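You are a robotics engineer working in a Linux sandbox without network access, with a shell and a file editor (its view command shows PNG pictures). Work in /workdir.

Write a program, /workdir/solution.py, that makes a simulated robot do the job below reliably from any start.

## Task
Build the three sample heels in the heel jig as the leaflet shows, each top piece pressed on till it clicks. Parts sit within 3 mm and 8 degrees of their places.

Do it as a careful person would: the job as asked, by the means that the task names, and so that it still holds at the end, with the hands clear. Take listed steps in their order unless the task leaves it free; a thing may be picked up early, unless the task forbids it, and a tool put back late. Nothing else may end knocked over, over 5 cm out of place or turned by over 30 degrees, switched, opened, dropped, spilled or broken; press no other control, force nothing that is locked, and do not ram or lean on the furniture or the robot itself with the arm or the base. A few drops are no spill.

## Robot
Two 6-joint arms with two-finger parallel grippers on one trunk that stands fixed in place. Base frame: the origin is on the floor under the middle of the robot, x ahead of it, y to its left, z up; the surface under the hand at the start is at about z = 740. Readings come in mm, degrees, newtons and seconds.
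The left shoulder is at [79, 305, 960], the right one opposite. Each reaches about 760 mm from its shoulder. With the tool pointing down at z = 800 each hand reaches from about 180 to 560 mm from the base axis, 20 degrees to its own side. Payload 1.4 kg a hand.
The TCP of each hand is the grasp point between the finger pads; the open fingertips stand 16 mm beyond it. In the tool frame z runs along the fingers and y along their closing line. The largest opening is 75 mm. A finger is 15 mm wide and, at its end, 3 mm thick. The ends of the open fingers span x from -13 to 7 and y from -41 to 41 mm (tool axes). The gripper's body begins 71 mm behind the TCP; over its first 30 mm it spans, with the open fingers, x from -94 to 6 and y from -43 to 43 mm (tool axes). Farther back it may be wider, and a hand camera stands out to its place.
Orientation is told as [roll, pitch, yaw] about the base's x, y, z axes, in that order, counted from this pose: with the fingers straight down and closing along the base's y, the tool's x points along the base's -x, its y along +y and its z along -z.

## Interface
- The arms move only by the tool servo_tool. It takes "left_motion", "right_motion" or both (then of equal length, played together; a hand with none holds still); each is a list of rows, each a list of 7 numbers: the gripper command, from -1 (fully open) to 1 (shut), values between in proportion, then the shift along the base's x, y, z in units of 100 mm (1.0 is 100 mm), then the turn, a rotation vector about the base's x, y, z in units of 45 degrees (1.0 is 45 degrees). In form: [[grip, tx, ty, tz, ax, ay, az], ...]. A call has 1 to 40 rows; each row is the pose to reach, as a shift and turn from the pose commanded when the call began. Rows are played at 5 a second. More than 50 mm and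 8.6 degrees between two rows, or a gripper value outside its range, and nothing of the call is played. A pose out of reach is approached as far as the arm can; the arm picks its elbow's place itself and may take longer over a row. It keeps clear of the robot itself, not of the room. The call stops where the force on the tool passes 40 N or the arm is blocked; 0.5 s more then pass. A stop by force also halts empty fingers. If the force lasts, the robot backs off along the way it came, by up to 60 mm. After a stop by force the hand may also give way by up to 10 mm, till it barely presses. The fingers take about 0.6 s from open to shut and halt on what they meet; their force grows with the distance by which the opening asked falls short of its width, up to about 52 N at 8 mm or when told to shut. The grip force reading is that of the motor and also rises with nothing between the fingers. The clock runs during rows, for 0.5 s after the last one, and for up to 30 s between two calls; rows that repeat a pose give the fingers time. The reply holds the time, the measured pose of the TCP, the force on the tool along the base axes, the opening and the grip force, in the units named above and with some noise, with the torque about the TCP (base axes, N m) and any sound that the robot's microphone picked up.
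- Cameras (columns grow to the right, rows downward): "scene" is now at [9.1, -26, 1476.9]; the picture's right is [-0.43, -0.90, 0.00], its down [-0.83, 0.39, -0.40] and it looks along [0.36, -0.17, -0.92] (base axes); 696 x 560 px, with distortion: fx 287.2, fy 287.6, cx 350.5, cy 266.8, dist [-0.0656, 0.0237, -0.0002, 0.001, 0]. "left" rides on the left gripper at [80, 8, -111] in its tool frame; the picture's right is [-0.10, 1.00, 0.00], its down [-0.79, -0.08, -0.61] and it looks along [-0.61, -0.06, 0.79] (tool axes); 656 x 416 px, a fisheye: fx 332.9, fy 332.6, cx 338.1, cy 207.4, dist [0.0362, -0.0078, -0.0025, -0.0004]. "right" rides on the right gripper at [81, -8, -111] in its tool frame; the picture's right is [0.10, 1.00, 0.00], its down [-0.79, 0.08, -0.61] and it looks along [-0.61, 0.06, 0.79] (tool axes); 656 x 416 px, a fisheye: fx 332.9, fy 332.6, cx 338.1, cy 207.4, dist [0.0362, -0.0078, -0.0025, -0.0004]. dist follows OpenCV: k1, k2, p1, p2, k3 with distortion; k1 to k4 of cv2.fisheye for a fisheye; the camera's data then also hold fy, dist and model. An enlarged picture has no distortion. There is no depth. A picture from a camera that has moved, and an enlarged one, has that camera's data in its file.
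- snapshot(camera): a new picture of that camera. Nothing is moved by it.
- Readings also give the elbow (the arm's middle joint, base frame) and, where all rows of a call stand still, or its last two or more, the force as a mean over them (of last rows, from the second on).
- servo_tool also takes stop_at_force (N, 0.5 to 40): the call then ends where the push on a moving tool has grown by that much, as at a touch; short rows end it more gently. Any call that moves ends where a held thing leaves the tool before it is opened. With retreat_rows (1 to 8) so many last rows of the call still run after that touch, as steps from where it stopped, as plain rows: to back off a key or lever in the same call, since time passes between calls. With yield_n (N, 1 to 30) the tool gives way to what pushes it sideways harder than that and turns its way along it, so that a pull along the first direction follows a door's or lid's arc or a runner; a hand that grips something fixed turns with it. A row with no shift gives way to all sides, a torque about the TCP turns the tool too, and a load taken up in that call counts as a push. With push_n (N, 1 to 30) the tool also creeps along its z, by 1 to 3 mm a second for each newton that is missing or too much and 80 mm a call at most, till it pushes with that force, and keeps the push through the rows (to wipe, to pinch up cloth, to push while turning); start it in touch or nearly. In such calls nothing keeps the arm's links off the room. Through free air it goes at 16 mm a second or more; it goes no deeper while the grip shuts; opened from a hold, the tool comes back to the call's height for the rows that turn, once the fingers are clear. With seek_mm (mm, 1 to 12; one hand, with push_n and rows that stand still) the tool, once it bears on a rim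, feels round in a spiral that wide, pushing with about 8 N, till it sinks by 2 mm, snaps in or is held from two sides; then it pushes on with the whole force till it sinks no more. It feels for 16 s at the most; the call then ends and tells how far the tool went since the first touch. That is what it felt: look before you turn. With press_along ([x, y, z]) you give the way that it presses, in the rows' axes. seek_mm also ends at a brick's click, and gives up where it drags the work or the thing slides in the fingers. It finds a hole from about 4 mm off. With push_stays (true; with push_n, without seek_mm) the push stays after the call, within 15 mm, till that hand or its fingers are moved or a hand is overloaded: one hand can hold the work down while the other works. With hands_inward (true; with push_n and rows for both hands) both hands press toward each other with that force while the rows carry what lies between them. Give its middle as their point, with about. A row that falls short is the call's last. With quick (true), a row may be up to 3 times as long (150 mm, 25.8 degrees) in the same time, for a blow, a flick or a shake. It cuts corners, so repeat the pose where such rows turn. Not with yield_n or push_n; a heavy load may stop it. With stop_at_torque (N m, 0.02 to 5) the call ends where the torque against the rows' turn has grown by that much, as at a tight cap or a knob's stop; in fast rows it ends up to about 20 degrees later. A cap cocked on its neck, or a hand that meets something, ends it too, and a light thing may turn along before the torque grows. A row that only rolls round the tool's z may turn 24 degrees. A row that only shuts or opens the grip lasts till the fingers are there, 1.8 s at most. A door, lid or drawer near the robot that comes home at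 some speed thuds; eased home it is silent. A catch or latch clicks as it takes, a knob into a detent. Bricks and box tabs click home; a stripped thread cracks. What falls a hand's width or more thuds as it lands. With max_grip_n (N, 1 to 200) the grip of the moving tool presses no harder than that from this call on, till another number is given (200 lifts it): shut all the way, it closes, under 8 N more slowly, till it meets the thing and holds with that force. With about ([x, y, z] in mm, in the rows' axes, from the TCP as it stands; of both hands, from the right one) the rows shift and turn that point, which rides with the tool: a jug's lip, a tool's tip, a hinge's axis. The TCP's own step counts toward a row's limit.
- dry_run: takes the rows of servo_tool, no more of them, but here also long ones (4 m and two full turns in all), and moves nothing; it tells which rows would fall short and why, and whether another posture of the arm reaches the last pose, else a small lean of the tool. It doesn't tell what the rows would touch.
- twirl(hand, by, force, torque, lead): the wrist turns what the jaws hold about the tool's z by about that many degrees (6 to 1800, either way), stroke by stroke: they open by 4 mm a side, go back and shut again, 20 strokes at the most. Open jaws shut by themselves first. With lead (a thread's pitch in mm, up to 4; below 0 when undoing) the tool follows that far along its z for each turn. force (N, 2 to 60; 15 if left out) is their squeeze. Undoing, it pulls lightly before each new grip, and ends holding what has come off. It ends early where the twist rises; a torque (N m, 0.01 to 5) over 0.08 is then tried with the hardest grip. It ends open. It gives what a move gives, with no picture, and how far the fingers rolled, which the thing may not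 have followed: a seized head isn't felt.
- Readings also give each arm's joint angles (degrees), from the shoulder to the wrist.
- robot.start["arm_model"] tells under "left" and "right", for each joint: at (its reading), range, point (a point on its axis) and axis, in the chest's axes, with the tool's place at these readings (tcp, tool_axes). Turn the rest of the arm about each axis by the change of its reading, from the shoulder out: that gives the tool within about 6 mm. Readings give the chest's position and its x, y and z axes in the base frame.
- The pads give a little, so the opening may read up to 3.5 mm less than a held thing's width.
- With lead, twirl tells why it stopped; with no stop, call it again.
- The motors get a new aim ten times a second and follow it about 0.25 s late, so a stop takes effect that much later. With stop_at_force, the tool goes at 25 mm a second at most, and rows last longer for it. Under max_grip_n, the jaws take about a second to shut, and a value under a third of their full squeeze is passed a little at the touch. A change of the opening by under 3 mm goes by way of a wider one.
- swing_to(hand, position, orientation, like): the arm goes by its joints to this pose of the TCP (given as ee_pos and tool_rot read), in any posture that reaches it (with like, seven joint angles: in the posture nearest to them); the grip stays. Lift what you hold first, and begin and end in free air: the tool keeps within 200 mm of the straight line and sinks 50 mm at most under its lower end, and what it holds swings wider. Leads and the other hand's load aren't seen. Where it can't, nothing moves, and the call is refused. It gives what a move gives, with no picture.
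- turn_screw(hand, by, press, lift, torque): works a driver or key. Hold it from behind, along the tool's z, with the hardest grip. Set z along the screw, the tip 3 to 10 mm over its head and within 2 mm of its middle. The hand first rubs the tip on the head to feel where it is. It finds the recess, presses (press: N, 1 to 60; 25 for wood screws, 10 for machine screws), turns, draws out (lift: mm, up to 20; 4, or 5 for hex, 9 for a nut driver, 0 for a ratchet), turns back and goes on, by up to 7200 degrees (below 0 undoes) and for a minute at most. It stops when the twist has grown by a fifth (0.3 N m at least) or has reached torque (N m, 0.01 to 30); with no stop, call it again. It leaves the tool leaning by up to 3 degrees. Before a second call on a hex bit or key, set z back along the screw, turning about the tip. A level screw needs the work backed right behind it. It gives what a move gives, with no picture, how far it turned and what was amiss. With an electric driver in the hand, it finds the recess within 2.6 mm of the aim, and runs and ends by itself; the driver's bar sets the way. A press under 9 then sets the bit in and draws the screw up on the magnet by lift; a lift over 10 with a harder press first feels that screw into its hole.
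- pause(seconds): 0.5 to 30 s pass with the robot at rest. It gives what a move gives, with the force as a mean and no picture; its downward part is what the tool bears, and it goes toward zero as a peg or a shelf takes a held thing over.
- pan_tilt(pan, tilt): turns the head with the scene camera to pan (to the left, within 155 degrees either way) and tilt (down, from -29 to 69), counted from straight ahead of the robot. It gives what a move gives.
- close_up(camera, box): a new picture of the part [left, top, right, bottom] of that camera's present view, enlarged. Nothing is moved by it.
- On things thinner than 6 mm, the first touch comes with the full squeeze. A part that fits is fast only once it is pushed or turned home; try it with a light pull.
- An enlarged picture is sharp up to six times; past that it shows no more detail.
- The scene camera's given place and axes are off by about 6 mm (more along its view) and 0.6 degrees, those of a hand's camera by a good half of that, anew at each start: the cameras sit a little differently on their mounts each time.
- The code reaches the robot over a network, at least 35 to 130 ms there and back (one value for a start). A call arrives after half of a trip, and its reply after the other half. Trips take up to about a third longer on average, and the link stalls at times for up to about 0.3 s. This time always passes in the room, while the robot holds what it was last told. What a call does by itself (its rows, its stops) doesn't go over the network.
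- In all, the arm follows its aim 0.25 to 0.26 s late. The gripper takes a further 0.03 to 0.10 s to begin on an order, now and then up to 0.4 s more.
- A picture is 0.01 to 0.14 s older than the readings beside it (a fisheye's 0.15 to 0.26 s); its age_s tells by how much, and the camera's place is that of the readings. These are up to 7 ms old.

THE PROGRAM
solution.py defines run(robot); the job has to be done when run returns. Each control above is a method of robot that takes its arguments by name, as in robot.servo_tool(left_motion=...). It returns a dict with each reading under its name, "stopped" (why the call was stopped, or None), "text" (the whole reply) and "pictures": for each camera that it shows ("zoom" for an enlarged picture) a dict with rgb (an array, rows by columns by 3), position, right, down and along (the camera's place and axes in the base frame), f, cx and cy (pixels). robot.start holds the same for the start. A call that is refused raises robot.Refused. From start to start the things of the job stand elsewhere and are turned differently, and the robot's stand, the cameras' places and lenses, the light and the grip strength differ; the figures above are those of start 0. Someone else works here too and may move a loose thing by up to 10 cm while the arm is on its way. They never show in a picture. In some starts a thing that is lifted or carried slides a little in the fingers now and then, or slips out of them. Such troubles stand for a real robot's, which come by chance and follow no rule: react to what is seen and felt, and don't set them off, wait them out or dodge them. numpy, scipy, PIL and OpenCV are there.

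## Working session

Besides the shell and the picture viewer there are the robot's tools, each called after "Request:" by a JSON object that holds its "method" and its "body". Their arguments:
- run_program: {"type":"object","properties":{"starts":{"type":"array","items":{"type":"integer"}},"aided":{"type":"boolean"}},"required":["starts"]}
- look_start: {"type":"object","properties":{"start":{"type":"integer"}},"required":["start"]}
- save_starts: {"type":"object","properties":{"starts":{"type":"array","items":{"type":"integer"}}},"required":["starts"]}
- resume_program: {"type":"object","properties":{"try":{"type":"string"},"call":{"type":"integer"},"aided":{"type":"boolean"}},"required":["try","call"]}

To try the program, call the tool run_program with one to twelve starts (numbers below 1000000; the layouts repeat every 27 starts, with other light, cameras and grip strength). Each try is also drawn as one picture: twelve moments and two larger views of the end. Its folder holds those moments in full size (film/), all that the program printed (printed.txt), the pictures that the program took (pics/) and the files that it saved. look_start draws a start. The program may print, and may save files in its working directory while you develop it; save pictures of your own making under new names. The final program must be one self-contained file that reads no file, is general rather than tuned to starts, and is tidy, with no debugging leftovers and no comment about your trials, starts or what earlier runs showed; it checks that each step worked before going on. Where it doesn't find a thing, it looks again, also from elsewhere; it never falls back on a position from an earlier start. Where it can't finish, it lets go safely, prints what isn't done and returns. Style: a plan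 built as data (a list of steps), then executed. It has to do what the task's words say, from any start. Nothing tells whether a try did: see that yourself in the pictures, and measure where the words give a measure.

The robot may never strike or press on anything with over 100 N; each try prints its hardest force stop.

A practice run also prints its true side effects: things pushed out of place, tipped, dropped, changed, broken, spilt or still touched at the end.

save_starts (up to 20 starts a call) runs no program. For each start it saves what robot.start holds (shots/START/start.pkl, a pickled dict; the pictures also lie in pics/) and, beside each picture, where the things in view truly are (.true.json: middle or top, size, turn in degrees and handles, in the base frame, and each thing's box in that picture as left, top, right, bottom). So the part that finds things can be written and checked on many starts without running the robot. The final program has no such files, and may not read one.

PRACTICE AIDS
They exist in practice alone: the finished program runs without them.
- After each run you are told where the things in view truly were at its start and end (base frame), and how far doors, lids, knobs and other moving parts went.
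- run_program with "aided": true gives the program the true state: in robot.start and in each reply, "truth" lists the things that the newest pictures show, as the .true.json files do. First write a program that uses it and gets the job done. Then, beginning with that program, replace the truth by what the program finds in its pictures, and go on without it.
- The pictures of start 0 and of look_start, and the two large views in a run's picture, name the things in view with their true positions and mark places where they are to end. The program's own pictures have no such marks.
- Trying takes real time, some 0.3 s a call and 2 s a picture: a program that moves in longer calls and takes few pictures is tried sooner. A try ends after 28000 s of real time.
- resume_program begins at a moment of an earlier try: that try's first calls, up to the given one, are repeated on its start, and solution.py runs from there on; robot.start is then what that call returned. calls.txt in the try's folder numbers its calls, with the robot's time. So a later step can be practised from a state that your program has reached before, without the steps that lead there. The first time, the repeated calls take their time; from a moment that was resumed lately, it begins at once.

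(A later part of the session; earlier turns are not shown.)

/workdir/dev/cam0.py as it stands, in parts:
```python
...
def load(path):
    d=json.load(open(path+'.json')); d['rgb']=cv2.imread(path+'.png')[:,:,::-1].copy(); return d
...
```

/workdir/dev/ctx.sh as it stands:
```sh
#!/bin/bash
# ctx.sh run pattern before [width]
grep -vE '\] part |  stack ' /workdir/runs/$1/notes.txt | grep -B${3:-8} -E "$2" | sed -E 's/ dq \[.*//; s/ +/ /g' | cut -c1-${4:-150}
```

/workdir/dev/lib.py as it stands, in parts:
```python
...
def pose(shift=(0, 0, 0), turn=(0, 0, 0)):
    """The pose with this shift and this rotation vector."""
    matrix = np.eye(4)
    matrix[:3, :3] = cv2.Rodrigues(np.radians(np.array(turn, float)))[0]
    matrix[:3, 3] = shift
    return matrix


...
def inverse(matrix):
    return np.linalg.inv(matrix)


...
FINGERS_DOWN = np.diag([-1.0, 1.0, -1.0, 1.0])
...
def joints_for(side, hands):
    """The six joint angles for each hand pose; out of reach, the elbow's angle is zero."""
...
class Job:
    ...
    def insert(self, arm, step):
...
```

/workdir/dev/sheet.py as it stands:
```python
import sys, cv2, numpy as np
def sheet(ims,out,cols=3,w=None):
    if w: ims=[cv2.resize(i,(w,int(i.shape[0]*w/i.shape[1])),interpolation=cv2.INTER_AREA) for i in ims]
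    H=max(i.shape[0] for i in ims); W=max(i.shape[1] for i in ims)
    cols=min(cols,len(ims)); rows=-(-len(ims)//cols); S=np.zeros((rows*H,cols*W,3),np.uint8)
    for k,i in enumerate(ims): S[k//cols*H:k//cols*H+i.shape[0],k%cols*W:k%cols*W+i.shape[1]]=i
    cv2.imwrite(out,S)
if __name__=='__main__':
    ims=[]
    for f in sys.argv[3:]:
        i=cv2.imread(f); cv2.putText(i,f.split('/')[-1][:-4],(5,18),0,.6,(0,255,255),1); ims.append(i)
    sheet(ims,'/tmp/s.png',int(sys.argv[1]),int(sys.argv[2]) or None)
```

View /tmp/s.png

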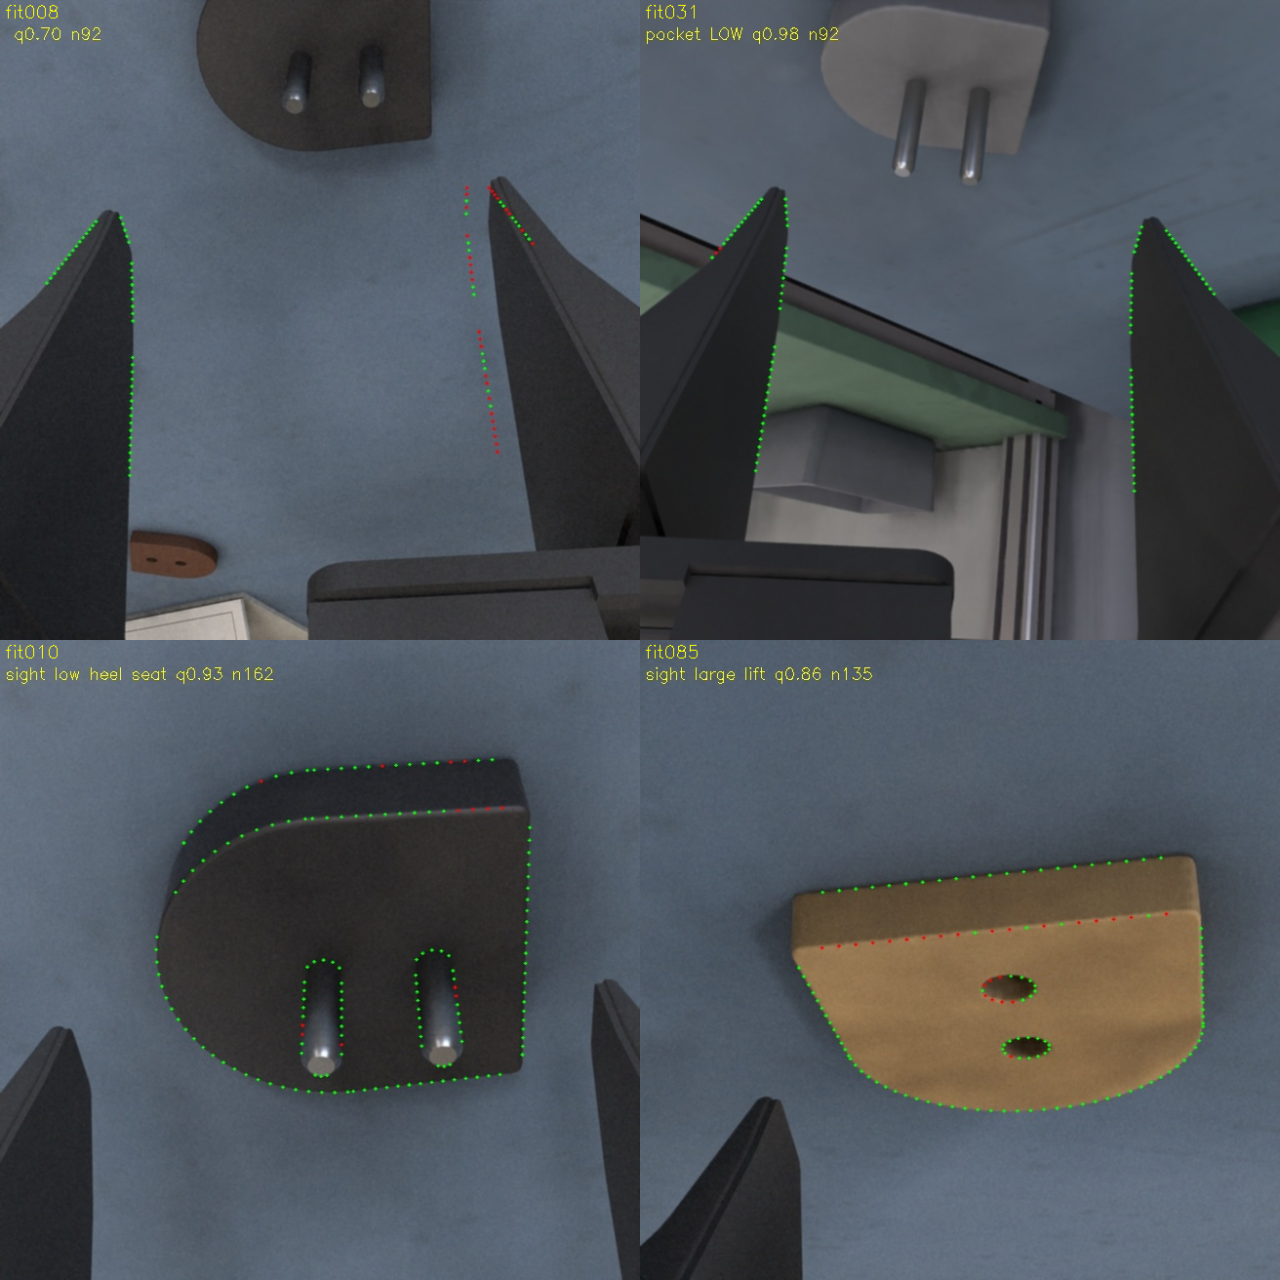

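```bash
cd /workdir/dev; ./ctx.sh 019_start0 'did not close' 7 170; echo; ./ctx.sh 019_start4 'out of reach\)' 4 330; echo; grep -E ' IN |press' ../runs/019_start12/notes.txt | sed -n '/^\[14[0-9]\]/p;/^\[15[0-7]\]/p' | sed -E 's/ +/ /g' | cut -c1-170
```

```text
[7] move [-1.19 2.76 0.16] [ 0.21 -0.1 -0.08] F [-0.4 0.1 2. ] sur [-0.29 0.12 -0.24 0.19 0.14 -0.39]
[8] mount right [-0.97 -0.19 -1.47 -0.08 0.04 0.03] 1.00
[9] sight grey top piece [ 0.68 -4.38 -11.34 -3.04 4.31 1.22 -0.34] 0.99 113
[9] move [-0.82 -1.75 2.57] [ 0.2 -0.29 -0.2 ] F [0.2 0.3 1.6] sur [ 0.12 1.02 -1.65 0.95 0.01 -0.11]
[10] sight grey top piece [-0.83 2.61 -1.53 -0.14 -0.11 0.03 0.18] 0.82 113
[10] move [-0.54 -0.14 0.02] [0.06 0.11 0.1 ] F [-4.4 -1.4 2.4] sur [ 0. 0.14 -0. 0.02 -0.16 0. ]
[10] grip 0 0.00 40.20
[10] !! TROUBLE the fingers did not close on the grey top piece
--
[135] sight black top piece [-2.98 8.55 -5.38 -0.58 0.96 -0.3 0.34] 0.97 122
[135] move [ 0.71 -0.32 1.55] [-0.14 0.08 0.25] F [-3.3 0.3 1.6] sur [ 0.03 -0.05 0.47 -0.38 -0.1 0.31]
[136] sight black top piece [ 0.35 1.36 0.29 0.01 -0.1 -0. 0.19] 0.95 121
[136] move [0.68 0.52 1.88] [ 0.09 -0.22 0.03] F [-5.9 0.5 2.5] sur [-0. 0.19 -0. 0.02 -0.08 -0. ]
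[136] move [0.78 0.6 1.9 ] [ 0.02 -0.09 0.1 ] F [-5.8 0.5 2.5] sur [-0. 0.09 0. -0. -0.05 0. ]
[136] move [0.96 1.07 1.89] [ 0.14 -0.19 0.26] F [-6.1 -0.4 2.3] sur [-0. 0.16 0. -0. -0.27 0. ]
[136] grip 0 0.00 39.80
[136] !! TROUBLE the fingers did not close on the black top piece

[24] load 0 0 [ 0.83 -0.07 0.02 -0.08 -1.23 0.08] 0.87 139 gap 53.20
[24] pocket LOW [ 1.29 0.49 1.21 0.14 -0.27 0.1 0. ] 0.91 80
[24] IN 0 [-0.96 0.28 -5.81] [-0.01 -0.35 -0.03] entry 4.80
[24] TEXT ["left hand out of reach, approached as far as the arm can: row 1 (row 1: the arm can't take that pose from this posture; short by 0.0 mm and 6.0 degrees)"] None
[24] !! TROUBLE the left arm was stopped (out of reach)

[143] IN 0 [2.28 0.68 0.82] [-1.15 -0.5 -0.54] entry 5.95
[144] IN 1 [ 0. -0.87 0.55] [-1.06 -0.15 -0.38] entry 5.95
[144] press 5 [-0. 2.32 1.2 -0.55 0.4 0.3 ] [-0.38 0.13 -0.18] [-0.06 0.08 -0.01] dq [ 0.04 0.06 -0.06 0.1 -0.02 0.05] F [-1.4 -1.3 6.3]
[145] IN 1 [ 0.05 -0.7 0.48] [-1.11 -0.27 -0.53] entry 5.95
[146] IN 2 [-1.58 -0.87 0.65] [-1.27 0.19 -0.45] entry 5.95
[147] IN 3 [ 2.79 -0.19 0.85] [-1.3 -0.93 -0.98] entry 5.95
[148] IN 4 [-1.46 -1.72 0.74] [-1.47 -0.02 -0.8 ] entry 5.95
[149] IN 5 [-0.04 -0.61 0.68] [-1.12 -0.59 -0.71] entry 5.95
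[149] press 5 [-0. 2.32 1.2 -0.51 0.4 0.29] [-0.69 -0.16 -0.36] [-0.05 0.16 -0.06] dq [0.01 0.05 0. 0.12 0.03 0.08] F [0.7 0. 6.6]
[150] IN 5 [-0.45 -0.45 1.03] [-1.26 -0.16 -0.88] entry 5.95
[151] IN 6 [-0.37 -0.69 0.64] [-1.1 -0.52 -0.79] entry 5.95
[151] press 5 [-0. 2.32 1.2 -0.5 0.4 0.29] [-0.66 0.31 -0.34] [-0.06 0.1 -0.05] dq [ 0.08 0.06 -0.03 0.1 -0.01 0.13] F [-0.5 -0.3 6.8]
[152] IN 6 [-0.21 -0.56 0.54] [-1.01 -0.52 -0.91] entry 5.95
[153] IN 7 [ 0.47 -0.69 0.63] [-1.05 -0.68 -0.8 ] entry 5.95
[153] press 5 [-0. 2.32 1.2 -0.48 0.41 0.29] [-0.55 0.08 -0.13] [-0.03 0.13 0.06] dq [ 0.03 0.04 -0.04 0.12 0.04 -0.03] F [2. 0.6 7.1]
[154] IN 7 [ 0.44 -0.57 0.61] [-0.99 -0.62 -0.86] entry 5.95
[155] IN 8 [-0.16 -1.52 0.85] [-1.33 -0.39 -1.1 ] entry 5.95
[156] IN 9 [ 0.89 -0.34 0.76] [-1.04 -0.87 -1.18] entry 5.95
[156] press 5 [-0. 2.32 1.21 -0.36 0.42 0.28] [-0.76 0.15 -0.19] [-0.12 0.05 0.12] dq [ 0.11 -0. 0.05 0.05 -0.08 -0.02] F [2. 0.7 8.6]
[157] IN 9 [ 0.85 -0.22 0.81] [-1.05 -0.72 -1.12] entry 5.95
```

```bash
cd /workdir/dev; grep -E ' IN |OFF|TIPS' ../runs/019_start5/notes.txt | sed -n '/^\[1[3-8][0-9]\]/p' | sed -E 's/ +/ /g' | cut -c1-170
```

```text
[133] TIPS 1.33 [3.01 0.02 3.02]
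[134] OFF [-3.18 -1.17 -0.07] [ 0.34 0.07 -0.28]
[135] IN 0 [ 1.56 -1.72 -0.8 ] [ 0.94 -0.68 -0.16] entry 13.95
[136] IN 1 [ 0.42 1.3 -0.69] [ 1.65 -0.48 0. ] entry 13.95
[137] IN 2 [ 0.25 -0.25 -0.79] [ 1.29 -0.36 -0.08] entry 13.95
[138] IN 2 [ 0.26 -0.27 -0.85] [ 1.29 -0.38 -0.05] entry 13.95
[139] IN 3 [-0.13 0.28 -0.76] [ 1.5 -0.2 -0.01] entry 13.95
[140] IN 3 [-0.14 0.27 -0.78] [ 1.45 -0.22 -0.08] entry 13.95
[141] IN 4 [ 1.01 -0.92 -0.64] [ 1.23 -0.46 -0.04] entry 13.95
[142] IN 5 [-1.15 1.1 -0.67] [ 1.84 0.11 -0.11] entry 13.95
[143] IN 6 [-0.51 0.39 -0.74] [ 1.55 -0.17 -0.1 ] entry 13.95
[144] IN 6 [-0.5 0.36 -0.75] [ 1.62 -0.13 -0.07] entry 13.95
[145] IN 7 [-0.76 -1.18 -0.8 ] [ 1.27 -0.03 -0.12] entry 13.95
[146] IN 8 [ 0.25 -0.98 -0.85] [ 1.51 -0.24 -0.13] entry 13.95
[147] IN 8 [ 0.27 -0.98 -0.85] [ 1.56 -0.18 -0.13] entry 13.95
[148] IN 9 [ 0.15 -0.09 -0.8 ] [ 1.81 -0.2 -0.07] entry 13.95
[149] IN 9 [ 0.19 -0.18 -0.86] [ 1.89 -0.22 -0.06] entry 13.95
[158] TIPS 1.70 [ 1.93 -0.05 3.65]
[159] OFF [-0.3 -1.04 0.07] [ 0.21 -0.26 -0.55]
[160] IN 0 [ 0.05 -0.89 -0.72] [ 0.68 -0.17 -0.44] entry 13.95
[161] IN 0 [ 0.01 -0.88 -0.72] [ 0.43 -0.36 -0.44] entry 13.95
[162] IN 1 [-0.09 0.31 -0.74] [ 0.69 -0.38 -0.52] entry 13.95
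[163] IN 1 [ 0.12 0.06 -0.75] [ 0.67 -0.39 -0.52] entry 13.95
[164] IN 2 [ 0.13 0.55 -0.62] [ 0.72 -0.46 -0.52] entry 13.95
[165] IN 2 [ 0.02 0.56 -0.68] [ 0.58 -0.51 -0.49] entry 13.95
[166] IN 3 [-1.59 1.76 -0.43] [ 0.71 -0.24 -0.63] entry 13.95
[167] IN 4 [-0.18 0.46 -0.61] [ 0.32 -0.65 -0.71] entry 13.95
[168] IN 4 [-0.19 0.44 -0.69] [ 0.33 -0.61 -0.72] entry 13.95
[169] IN 5 [-0.4 1.13 -0.51] [ 0.34 -0.58 -0.62] entry 13.95
[170] IN 5 [-0.4 1.08 -0.52] [ 0.37 -0.56 -0.59] entry 13.95
[171] IN 6 [-0.2 0.16 -0.68] [ 0.16 -0.51 -0.72] entry 13.95
[172] IN 6 [-0.24 0.16 -0.71] [ 0.15 -0.45 -0.72] entry 13.95
[173] IN 7 [-1.67 1.02 -0.61] [ 0.09 -0.33 -0.77] entry 13.95
[174] IN 8 [ 0.49 -1.07 -0.5 ] [-0.26 -0.67 -0.8 ] entry 13.95
[175] IN 8 [ 0.45 -1.07 -0.55] [-0.18 -0.6 -0.76] entry 13.95
[176] IN 9 [-0.32 -0.19 -0.44] [-0.04 -0.36 -0.8 ] entry 13.95
[177] IN 9 [-0.4 -0.23 -0.41] [-0.07 -0.41 -0.8 ] entry 13.95
[186] TIPS 0.87 [2.89 0. 3.57]
[187] OFF [2.25 0.32 1.72] [ 0.47 -0.34 0.22]
[188] IN 0 [ 1.34 0.13 -9.56] [ 1.24 0.69 -0.09] entry 13.95
```

```bash
cd /workdir/runs; python3 ../dev/sheet.py 2 640 019_start5/fit137.jpg 019_start5/fit171.jpg 019_start5/fit134.jpg 019_start12/fit152.jpg; grep -E 'stack|load|pocket' 019_start5/notes.txt | sed -n '/^\[1\(28\|29\|33\|34\|35\|37\|48\|71\|87\|88\)\]/p' | sed -E 's/ +/ /g' | cut -c1-150;  grep -E 'stack|load|pocket| IN ' 019_start12/notes.txt | sed -n '/^\[1\(41\|42\|43\|52\|64\|65\|66\|67\|68\|69\)\]/p' | sed -E 's/ +/ /g' | cut -c1-150
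```

```text
[128] load 0 0 [-0.35 0. 0.05 -0.03 -0.1 -0.16] 0.91 105 gap 43.70
[128] pocket HIGH [-0.48 -0.44 -0.05 -0.13 -0.3 0.05 -0.05 0.17 0.42 0.04] 0.92 320
[128] stack [ 1.45 -85.46 1.23 -0.11] [ 1.91 -85.23 15.28 -0.08] [ 1.27 -85.64 23.28 -0.03]
[129] load 0 0 [ 0.16 -0.01 -0.04 0.01 0.04 0.06] 0.83 105 gap 43.70
[129] pocket HIGH [ 0.28 -0. 0.27 0.04 -0.18 0.01 0.6 -0.22 0.56 0.07] 0.83 292
[129] stack [ 1.23 -84.9 1.83 -0.04] [ 2.79 -84.9 15.88 -0.14] [ 2.73 -84.86 23.88 -0.05]
[133] load 0 0 [-0.68 -0.04 -0.01 -0.26 0.01 0.46] 1.00 100 gap 40.00
[133] pocket HIGH [-0.44 -0.44 -0.33 0.25 0.5 0.2 0.09 -1.32 0.46 0.06] 0.93 429
[133] stack [ -0.93 -84.45 1.59 -0.05] [ 2.34 -84.86 15.64 -0.12] [ 2.45 -84.94 23.64 -0.17] [ 2.24 -84.57 31.64 -0.23]
[134] load 0 0 [ 0.04 -0. -0.07 -0.03 -0.01 0.06] 0.99 100 gap 40.00
[134] pocket HIGH [-1.87 -1.55 0.4 0.08 -0.02 -0.21 0.14 -0.2 0.15 0.11] 0.91 398
[134] stack [ -1.12 -84.3 1.74 0.07] [ 2.3 -84.91 15.79 -0.23] [ 2.48 -84.92 23.79 -0.23] [ 2.21 -84.56 31.79 -0.3 ]
[135] load 0 0 [-0.06 0.03 0.12 0.02 -0.02 -0.05] 1.00 100 gap 40.00
[135] pocket HIGH [ 0.28 0.21 0.2 -0.05 0.08 0.06 0.03 0.05 -0.15 0.04] 0.93 362
[135] stack [ -1.08 -84.45 1.77 0.1 ] [ 2.25 -84.99 15.82 -0.23] [ 2.39 -84.97 23.82 -0.13] [ 2.15 -84.61 31.82 -0.32]
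[137] load 0 0 [ 0.03 -0.01 -0.02 0. -0.01 -0.01] 1.00 100 gap 40.00
[137] pocket HIGH [-0.12 -0.22 -0.21 -0.01 0.01 -0.01 -0.01 -0. -0.04 0.01] 0.94 355
[137] stack [ -1.07 -84.39 1.78 0.1 ] [ 2.23 -85. 15.83 -0.21] [ 2.37 -84.99 23.83 -0.2 ] [ 2.13 -84.64 31.83 -0.29]
[148] load 0 0 [ 0.08 -0.04 -0.14 -0.01 -0. 0.03] 1.00 100 gap 40.00
[148] pocket HIGH [-0.07 0.54 -0.42 0.04 0.11 0.02 -0.02 0. 0.02 -0. ] 0.94 358
[148] stack [ -1.09 -84.47 1.79 0.09] [ 2.2 -85.09 15.84 -0.19] [ 2.33 -85.08 23.84 -0.18] [ 2.09 -84.72 31.84 -0.27]
[171] load 0 0 [ 0. 0. -0.02 -0.01 0.05 -0.01] 1.00 99 gap 40.10
[171] pocket HIGH [-0.87 0.06 -0.74 0.03 0.12 -0.09 0.07 -0.04 -0.06 0. ] 0.88 362
[171] stack [ -0.6 -84.36 1.46 0.1 ] [ 2.32 -86.31 15.51 -0.15] [ 2.44 -85.08 23.51 -0.14] [ 2.25 -84.61 31.51 0. ]
[187] load 0 0 [ 0.02 0.01 0.01 -0.01 -0.07 0.03] 0.93 99 gap 40.00
[187] pocket HIGH [-1.06 -0.88 0.84 0.25 0.01 -0.06 -0.01 -0.23 0. -0.19] 0.82 432
[187] stack [ -0.29 -84.71 1.44 -0.04] [ 2.94 -86.14 15.49 -0.03] [ 2.5 -85.04 23.49 -0.05] [ 2.31 -84.75 31.49 -0.29]
[188] load 0 0 [ 0.02 0. 0.06 0.04 0.23 -0.1 ] 0.87 99 gap 40.00
[188] pocket HIGH [ 0.31 0.28 -0.48 -0.01 -0.02 -0.04 0.03 0.39 -0.02 0.07] 0.89 354
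[188] stack [ 0.09 -84.73 1.48 0.03] [ 2.26 -86.08 15.53 0.08] [ 1.78 -85.24 23.53 -0.14] [ 1.56 -84.91 31.53 -0.11]
[141] load 0 0 [-0.36 0.06 0.61 0.1 0.85 0.65] 0.92 71 gap 40.40
[141] pocket MEDIUM [ 0.83 -1.62 0.55 0.89 -0.18 0.56 -0.07 0.33 -0.65 0.18] 0.82 377
[141] stack [ 3.31 -0.98 1.27 0.41] [ 2.36 -0.99 15.32 0.77] [ 2.31 -0.35 23.32 1.62] [ 2.4 -0.53 31.32 0.64]
[142] load 0 0 [ 0.1 0.01 -0.1 -0.11 -0.19 -0.03] 0.93 71 gap 40.40
[142] pocket MEDIUM [-1.5 2.26 -0.29 -0.2 0.25 0.08 -0.23 0.06 0.09 -0.16] 0.80 349
[142] stack [ 3.37 -0.89 1.04 0.25] [ 2.47 -0.96 15.09 0.62] [ 2.47 -0.37 23.09 1.47] [ 2.61 -0.11 31.09 0.55]
[143] load 0 0 [-0.05 -0.01 0.07 0.07 -0.01 0. ] 0.96 71 gap 40.40
[143] pocket MEDIUM [ 0.72 -0.32 0.64 -0.27 0.1 -0.28 -0.11 0.01 -0.04 -0.05] 0.82 330
[143] stack [ 3.38 -0.93 0.93 0.2 ] [ 2.55 -1. 14.98 0.58] [ 2.59 -0.45 22.98 1.37] [ 2.77 -0.58 30.98 0.57]
[143] IN 0 [2.28 0.68 0.82] [-1.15 -0.5 -0.54] entry 5.95
[152] load 0 0 [ 0.07 0.04 0.01 0.09 -0.05 0.02] 0.97 70 gap 40.40
[152] pocket MEDIUM [ 0.65 0.11 0.21 -0. -0.03 0.02 -0.02 0.01 -0.02 0.1 ] 0.82 330
[152] stack [ 3.83 -0.79 0.24 0.32] [ 2.97 -0.79 14.29 0.59] [ 2.97 -0.27 22.29 1.35] [ 3.13 0.14 30.29 0.53]
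[152] IN 6 [-0.21 -0.56 0.54] [-1.01 -0.52 -0.91] entry 5.95
[164] load 0 0 [ 0.01 -0.02 0.55 -0.02 0.82 -0.13] 0.93 71 gap 40.40
[164] pocket MEDIUM [-6.43 7.2 -0.47 -0.3 -1.23 0.2 -0.26 -0.46 -0.37 -0.24] 0.82 451
[164] stack [ 3.45 -1.11 -0.09 0.01] [ 3.35 -1.46 13.96 0.36] [ 3.02 -0.51 21.96 1.38] [ 3.35 -0.32 29.96 0.24]
[165] load 0 0 [ 0.07 0.03 0.01 0.06 -0.07 -0.01] 0.87 70 gap 40.40
[165] pocket MEDIUM [-0.95 1.03 -2.18 -0.07 0.01 0.23 0.31 -0.36 0.09 0.17] 0.82 347
[165] stack [ 3.09 -1.02 0.22 0.18] [ 2.99 -0.75 14.27 0.45] [ 2.82 0.02 22.27 1.38] [ 3. 0.03 30.27 0.32]
[166] load 0 0 [ 0.2 -0.02 -0.2 -0.05 -0.12 0.21] 0.88 71 gap 40.40
[166] pocket MEDIUM [ 0.3 -0.29 0.13 -0.02 -0.14 -0.04 0.3 -0.11 0.16 -0.03] 0.81 318
[166] stack [ 2.99 -0.86 0.51 0.16] [ 2.81 -0.59 14.56 0.43] [ 2.62 0.11 22.56 1.32] [ 2.77 0.1 30.56 0.4 ]
[166] IN 0 [-0.91 -1.06 -0.17] [-0.71 0.2 0.25] entry 5.95
[167] load 0 0 [-0.02 0.08 0.08 -0.09 -0.04 -0.09] 0.87 71 gap 40.40
[167] pocket MEDIUM [-0.06 -0.26 0.02 -0.05 0.04 -0.13 0.25 -0.2 0.15 -0.02] 0.83 324
[167] stack [ 2.79 -0.72 0.76 0.14] [ 2.62 -0.61 14.81 0.41] [ 2.39 0.17 22.81 1.26] [ 2.54 0.01 30.81 0.33]
[167] IN 1 [ 2.18 1. -0.56] [-0.44 -0.41 0.23] entry 5.95
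[168] load 0 0 [ 0.06 -0.09 -0.08 0.19 -0.02 -0. ] 0.91 69 gap 40.40
[168] pocket MEDIUM [-0.05 0.42 0.18 0.07 0.01 0.2 0.21 -0.1 -0.07 0.04] 0.80 331
[168] stack [ 2.69 -0.78 0.97 0.18] [ 2.61 -0.5 15.02 0.5 ] [ 2.4 0.16 23.02 1.36] [ 2.56 -0.03 31.02 0.34]
[168] IN 2 [ 1.21 -0.91 -0.5 ] [-0.68 0.01 0.26] entry 5.95
[169] load 0 0 [-0.07 0. 0.03 -0.06 0.12 -0.1 ] 0.88 69 gap 40.40
[169] pocket MEDIUM [-0.12 -0.02 0.09 0.01 0.06 -0.05 0.25 -0.13 0.01 -0.02] 0.82 332
[169] stack [ 2.55 -0.77 1.22 0.16] [ 2.48 -0.55 15.27 0.47] [ 2.3 0.16 23.27 1.41] [ 2.42 -0.05 31.27 0.29]
[169] IN 3 [-0.29 0.03 -1.64] [-0.49 0.62 0.36] entry 5.95
```

View /tmp/s.png

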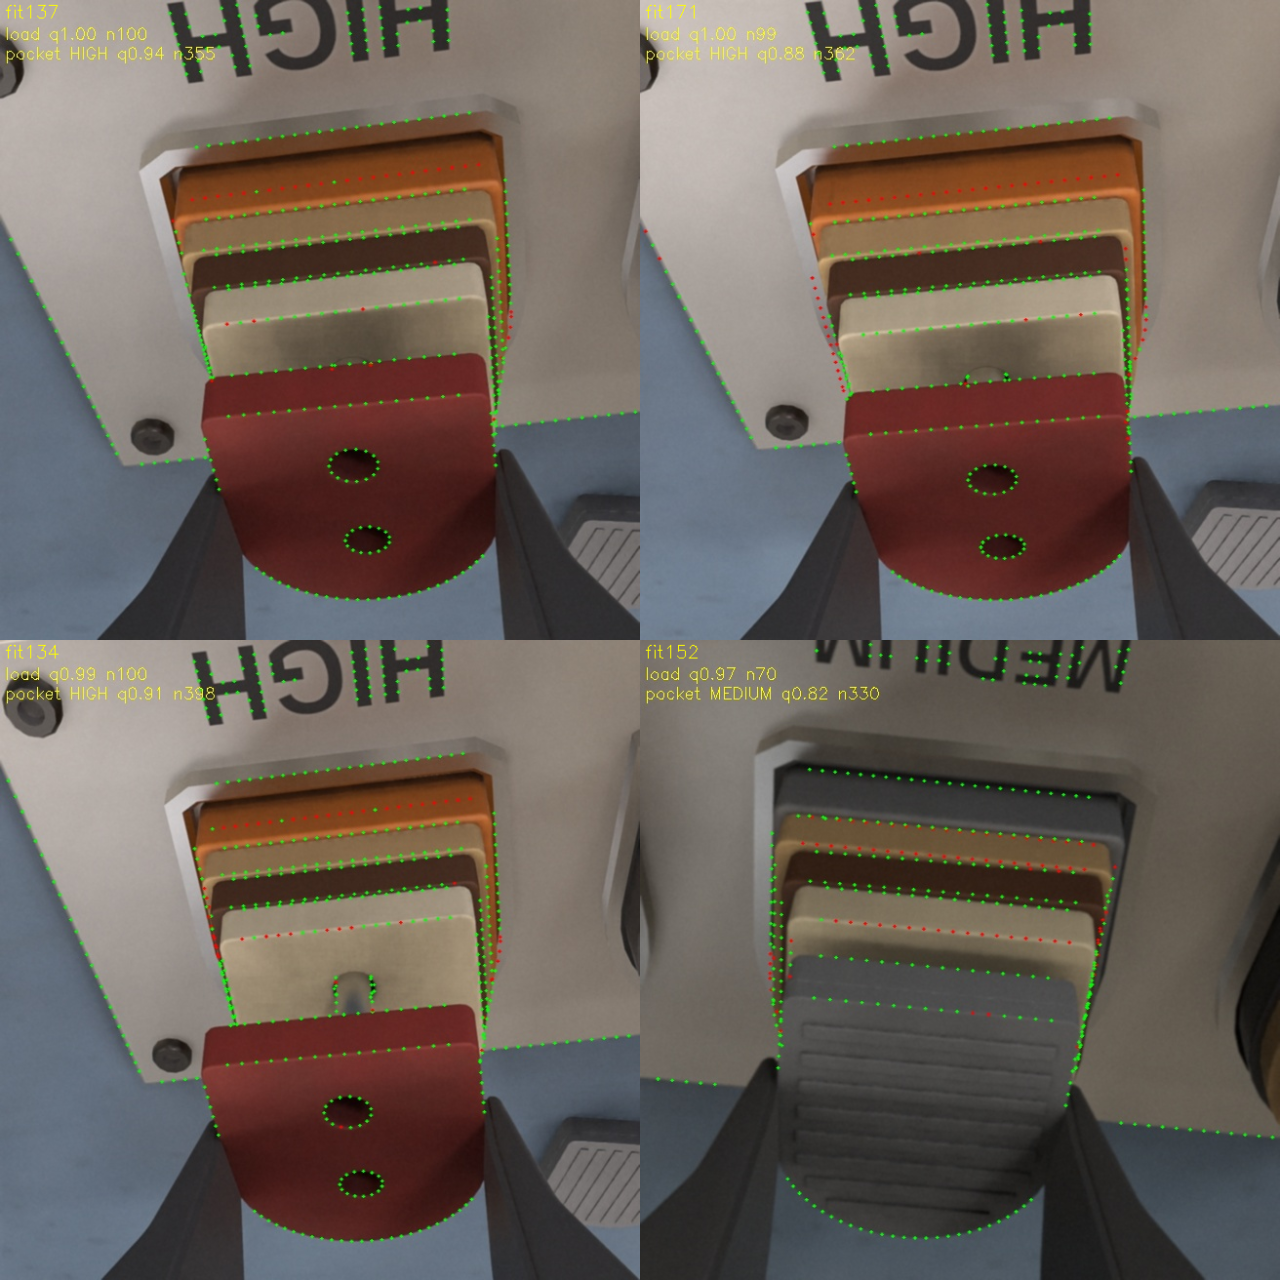

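```bash
cd /workdir/runs; grep -l seek */calls.txt; ls 019_start5 | head -20; ls 019_start5/pics | head -8; ls 019_start5/pics | wc -l; head -c 600 019_start5/calls.txt; grep -h 'stack' 019_start12/notes.txt | awk '{print}' | sed -E 's/ +/ /g' | awk 'NR%9==0' | cut -c1-120
```

```text
calls.txt
film
film.png
fit001.jpg
fit002.jpg
fit003.jpg
fit004.jpg
fit005.jpg
fit006.jpg
fit007.jpg
fit008.jpg
fit009.jpg
fit010.jpg
fit011.jpg
fit012.jpg
fit013.jpg
fit014.jpg
fit015.jpg
fit016.jpg
fit017.jpg
000_left.json
000_left.png
000_right.json
000_right.png
000_scene.json
000_scene.png
002_left.json
002_left.png
468
1 1.1 s pause
2 1.2 s snapshot
3 2.3 s pause
4 2.4 s snapshot
5 8.2 s servo_tool
6 12.4 s servo_tool
7 13.5 s pan_tilt
8 14.6 s pause
9 14.7 s snapshot
10 16.3 s close_up
11 16.7 s close_up
12 16.8 s close_up
13 16.9 s close_up
14 17.0 s close_up
15 17.1 s close_up
16 17.2 s close_up
17 48.7 s servo_tool
18 48.8 s close_up
19 49.0 s close_up
20 51.2 s servo_tool
21 51.3 s close_up
22 53.4 s servo_tool
23 55.3 s servo_tool
24 64.0 s servo_tool
25 66.4 s servo_tool
26 66.5 s close_up
27 68.0 s servo_tool
28 69.8 s servo_tool
29 71.2 s servo_tool
30 73.0 s servo_tool
31 78.3 s servo_tool
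32 78.3 [60] stack [1.85 0.44 1.52 0.23]
[71] stack [ 2.02 -85.65 2.03 -0.8 ]
[84] stack [ 2.22 -0.56 1.3 0.31] [ 1.43 -0.95 15.35 0.33]
[98] stack [ 2.29 -85.18 1.56 -0.33] [ 3.04 -85.07 15.61 -1.82] [ 2.62 -85.35 23.61 0.01]
[117] stack [ 2.27 -85.19 1.49 -0.04] [ 3. -84.79 15.54 -2.02] [ 2.48 -85.35 23.54 -0.05]
[128] stack [ 3.05 -84.86 1.27 0.05] [ 2.6 -84.62 15.32 -1. ] [ 1.67 -84.97 23.32 0.5 ] [ 2.1 -85.08 31.32 0.35]
[144] stack [ 3.46 -0.79 0.81 0.26] [ 2.59 -0.83 14.86 0.68] [ 2.61 -0.37 22.86 1.42] [ 2.77 -0.03 30.86 0.59]
[153] stack [ 3.84 -0.73 0.2 0.23] [ 3.02 -0.71 14.25 0.66] [ 2.99 -0.22 22.25 1.42] [ 3.16 0.17 30.25 0.54]
[168] stack [ 2.69 -0.78 0.97 0.18] [ 2.61 -0.5 15.02 0.5 ] [ 2.4 0.16 23.02 1.36] [ 2.56 -0.03 31.02 0.34]
[182] stack [ 3.55 -84.95 1.59 0.18] [ 2.56 -86.09 15.64 -1.45] [ 2.37 -84.86 23.64 0.38] [ 2.34 -85.19 31.64 0.52] [ 2.
```

```bash
cd /workdir/dev; grep -n -B3 -A4 'out of reach,' ../runs/*/notes.txt | sed -E 's/ +/ /g' | cut -c1-230 | tail -32; cat > /tmp/j.py <<'E'
import json,glob,sys
sys.path.insert(0,'/workdir/dev')
from lib import *
fs=sorted(glob.glob('/workdir/runs/019_start4/pics/*.json'))
print([f.split('/')[-1] for f in fs[20:36]])
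d=json.load(open(fs[30])); print(d.keys())
E
python3 /tmp/j.py
```

```text
../runs/016_start3/notes.txt-14-[6] TEXT None ["right joints allow a turn about the tool's z of: [90.0, 0.0]"]
../runs/016_start3/notes.txt-15-[6] move [-0.56 1.75 2.63] [-0.37 -0.17 -0. ] F [0.7 0.7 2.3] sur [-0.36 1.1 -0.54 -0.23 0.27 -0.29] dq [ -3.29 10.11 1.68 -14.74 -0.09 -5.73]
../runs/016_start3/notes.txt-16-[7] sight black top piece [ 1.96 2.47 -0.74 0.02 0.2 0.06 -0.21] 1.00 97
../runs/016_start3/notes.txt:17:[7] TEXT None ["right hand out of reach, approached as far as the arm can: row 2 (row 2: the arm would meet the robot's body; short by 7.0 mm and 0.0 degrees)", "right joints allow a turn about the 
../runs/016_start3/notes.txt-18-[7] move [ 0.59 4.01 17.24] [-0.14 -0. 0.26] F [1.8 0.1 1.9] sur [-0.87 4.64 0.48 -5.11 0.3 -0.54] dq [-0.87 4.97 0.61 -5.59 0.37 -0.51]
--
../runs/017_start3/notes.txt-10-[6] sight black top piece [ 4.1 12.36 -3.91 1.87 2.42 -1.52 0.32] 1.00 97
../runs/017_start3/notes.txt-11-[6] move [-0.65 1.99 2.48] [-0.13 -0.21 0.05] F [0.1 1.5 1.5] sur [-0.25 1.04 -0.48 -0.35 0.04 -0.2 ] dq [ -3.37 10.28 1.47 -14.5 0.14 -5.83]
../runs/017_start3/notes.txt-12-[7] sight black top piece [ 1.9 2.03 -0.71 -0.02 0.22 0.06 -0.21] 1.00 97
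../runs/017_start3/notes.txt:13:[7] TEXT None ["right hand out of reach, approached as far as the arm can: row 1 (row 1: the arm would meet the robot's body; short by 3.0 mm and 0.0 degrees)"]
../runs/017_start3/notes.txt-14-[7] move [ 1.35 3.91 17.42] [0.03 0.08 0.28] F [ 0.5 -0.4 1.7] sur [ 0.84 -1.87 -0.8 1.26 -0.4 1.04] dq [-0.72 4.89 0.73 -5.74 0.11 -0.28]
--
../runs/019_start4/notes.txt-73-[24] load 0 0 [ 0.83 -0.07 0.02 -0.08 -1.23 0.08] 0.87 139 gap 53.20
../runs/019_start4/notes.txt-74-[24] pocket LOW [ 1.29 0.49 1.21 0.14 -0.27 0.1 0. ] 0.91 80
../runs/019_start4/notes.txt-75-[24] IN 0 [-0.96 0.28 -5.81] [-0.01 -0.35 -0.03] entry 4.80
../runs/019_start4/notes.txt:76:[24] TEXT ["left hand out of reach, approached as far as the arm can: row 1 (row 1: the arm can't take that pose from this posture; short by 0.0 mm and 6.0 degrees)"] None
../runs/019_start4/notes.txt-77-[24] !! TROUBLE the left arm was stopped (out of reach)
../runs/019_start4/notes.txt-78-[24] move [-21.6 11.7 -24.84] [-0.2 0.34 -0.18] F [2.8 1.8 0.8] sur [-5.01 -1.97 -3.84 5.45 0.2 -5.19] dq [ 99.2 -52.6 34.6 38.25 -11.87 37.68]
../runs/019_start4/notes.txt-79-[30] part middling lift [561.5 163.43] -113.92 0.91
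../runs/019_start4/notes.txt-80-[30] part middling lift [ 760.11 -297.49] -57.35 0.90
['044_zoom.json', '045_zoom.json', '046_zoom.json', '047_zoom.json', '048_zoom.json', '051_zoom.json', '053_zoom.json', '059_zoom.json', '061_zoom.json', '063_zoom.json', '066_zoom.json', '072_scene.json', '073_zoom.json', '074_zoom.json', '075_zoom.json', '076_zoom.json']
dict_keys(['position', 'right', 'down', 'along', 'f', 'cx', 'cy', 'age_s'])
```

```bash
cd /workdir/dev; cat > /tmp/j.py <<'E'
import json,glob,sys
sys.path.insert(0,'/workdir/dev')
from lib import *
import pickle
st=pickle.load(open('/workdir/shots/4/start.pkl','rb'))
def P(d):
    m=pose(d['position']); l,_,r=np.linalg.svd(np.column_stack([d['right'],d['down'],d['along']])); m[:3,:3]=l@r; return m
rd=pose(st['left_ee_pos']); rd[:3,:3]=Rotation.from_euler('xyz',st['left_tool_rot'],degrees=True).as_matrix(); rd=rd@FINGERS_DOWN
mount=inverse(rd)@P(st['pictures']['left'])
for n in (59,61,63,66):
    h=P(json.load(open('/workdir/runs/019_start4/pics/%03d_zoom.json'%n)))@inverse(mount)
    print(n,h[:3,3],joints_for('left',h))
print({k:v for k,v in st['arm_model']['left'].items()})
E
python3 /tmp/j.py | cut -c1-1500; sed -n 60,70p ../runs/019_start4/calls.txt
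```

```text
59 [488.84  63.04 812.94] [-30.45  42.38  72.5   41.14  11.88 -29.5 ]
61 [504.31  34.12 802.54] [-32.31  48.47  64.31  42.46  12.47 -32.59]
63 [507.32  30.01 792.21] [-32.24  49.96  64.25  40.37  11.62 -32.57]
66 [504.76  30.69 786.47] [-32.31  50.5   64.47  40.28  11.54 -32.55]
{'at': [-22.0, 6.16, 0.0, 97.4, 76.63, 90.61, -21.87], 'range': [[-148.0, 173.0], [-88.0, 118.0], [0.0, 0.0], [2.0, 175.0], [-88.0, 88.0], [2.0, 178.0], [-118.0, 118.0]], 'point': [[60.0, 300.0, -40.9], [78.6, 307.5, 0.0], [78.6, 307.5, 0.0], [104.8, 318.1, 262.5], [338.7, 412.6, 263.4], [375.1, 427.3, 189.2], [338.2, 412.8, 154.1]], 'axis': [[0.0, 0.0, -1.0], [-0.3746, 0.9272, 0.0], [0.0, 0.0, 0.0], [-0.3746, 0.9272, 0.0], [-0.3746, 0.9272, 0.0], [0.9272, 0.3746, -0.0033], [0.0071, -0.0087, 0.9999]], 'slides': [False, False, False, False, False, False, False], 'tcp': [293.3, 413.8, 23.4], 'tool_axes': [[-1.0, -0.0024, 0.007], [-0.0023, 1.0, 0.0087], [-0.0071, 0.0087, -0.9999]]}
60 116.5 s snapshot
61 116.5 s close_up
62 116.6 s close_up
63 116.7 s close_up
64 116.7 s close_up
65 116.8 s close_up
66 116.9 s close_up
67 134.9 s servo_tool
68 134.9 s close_up
69 135.1 s close_up
70 137.6 s servo_tool
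```

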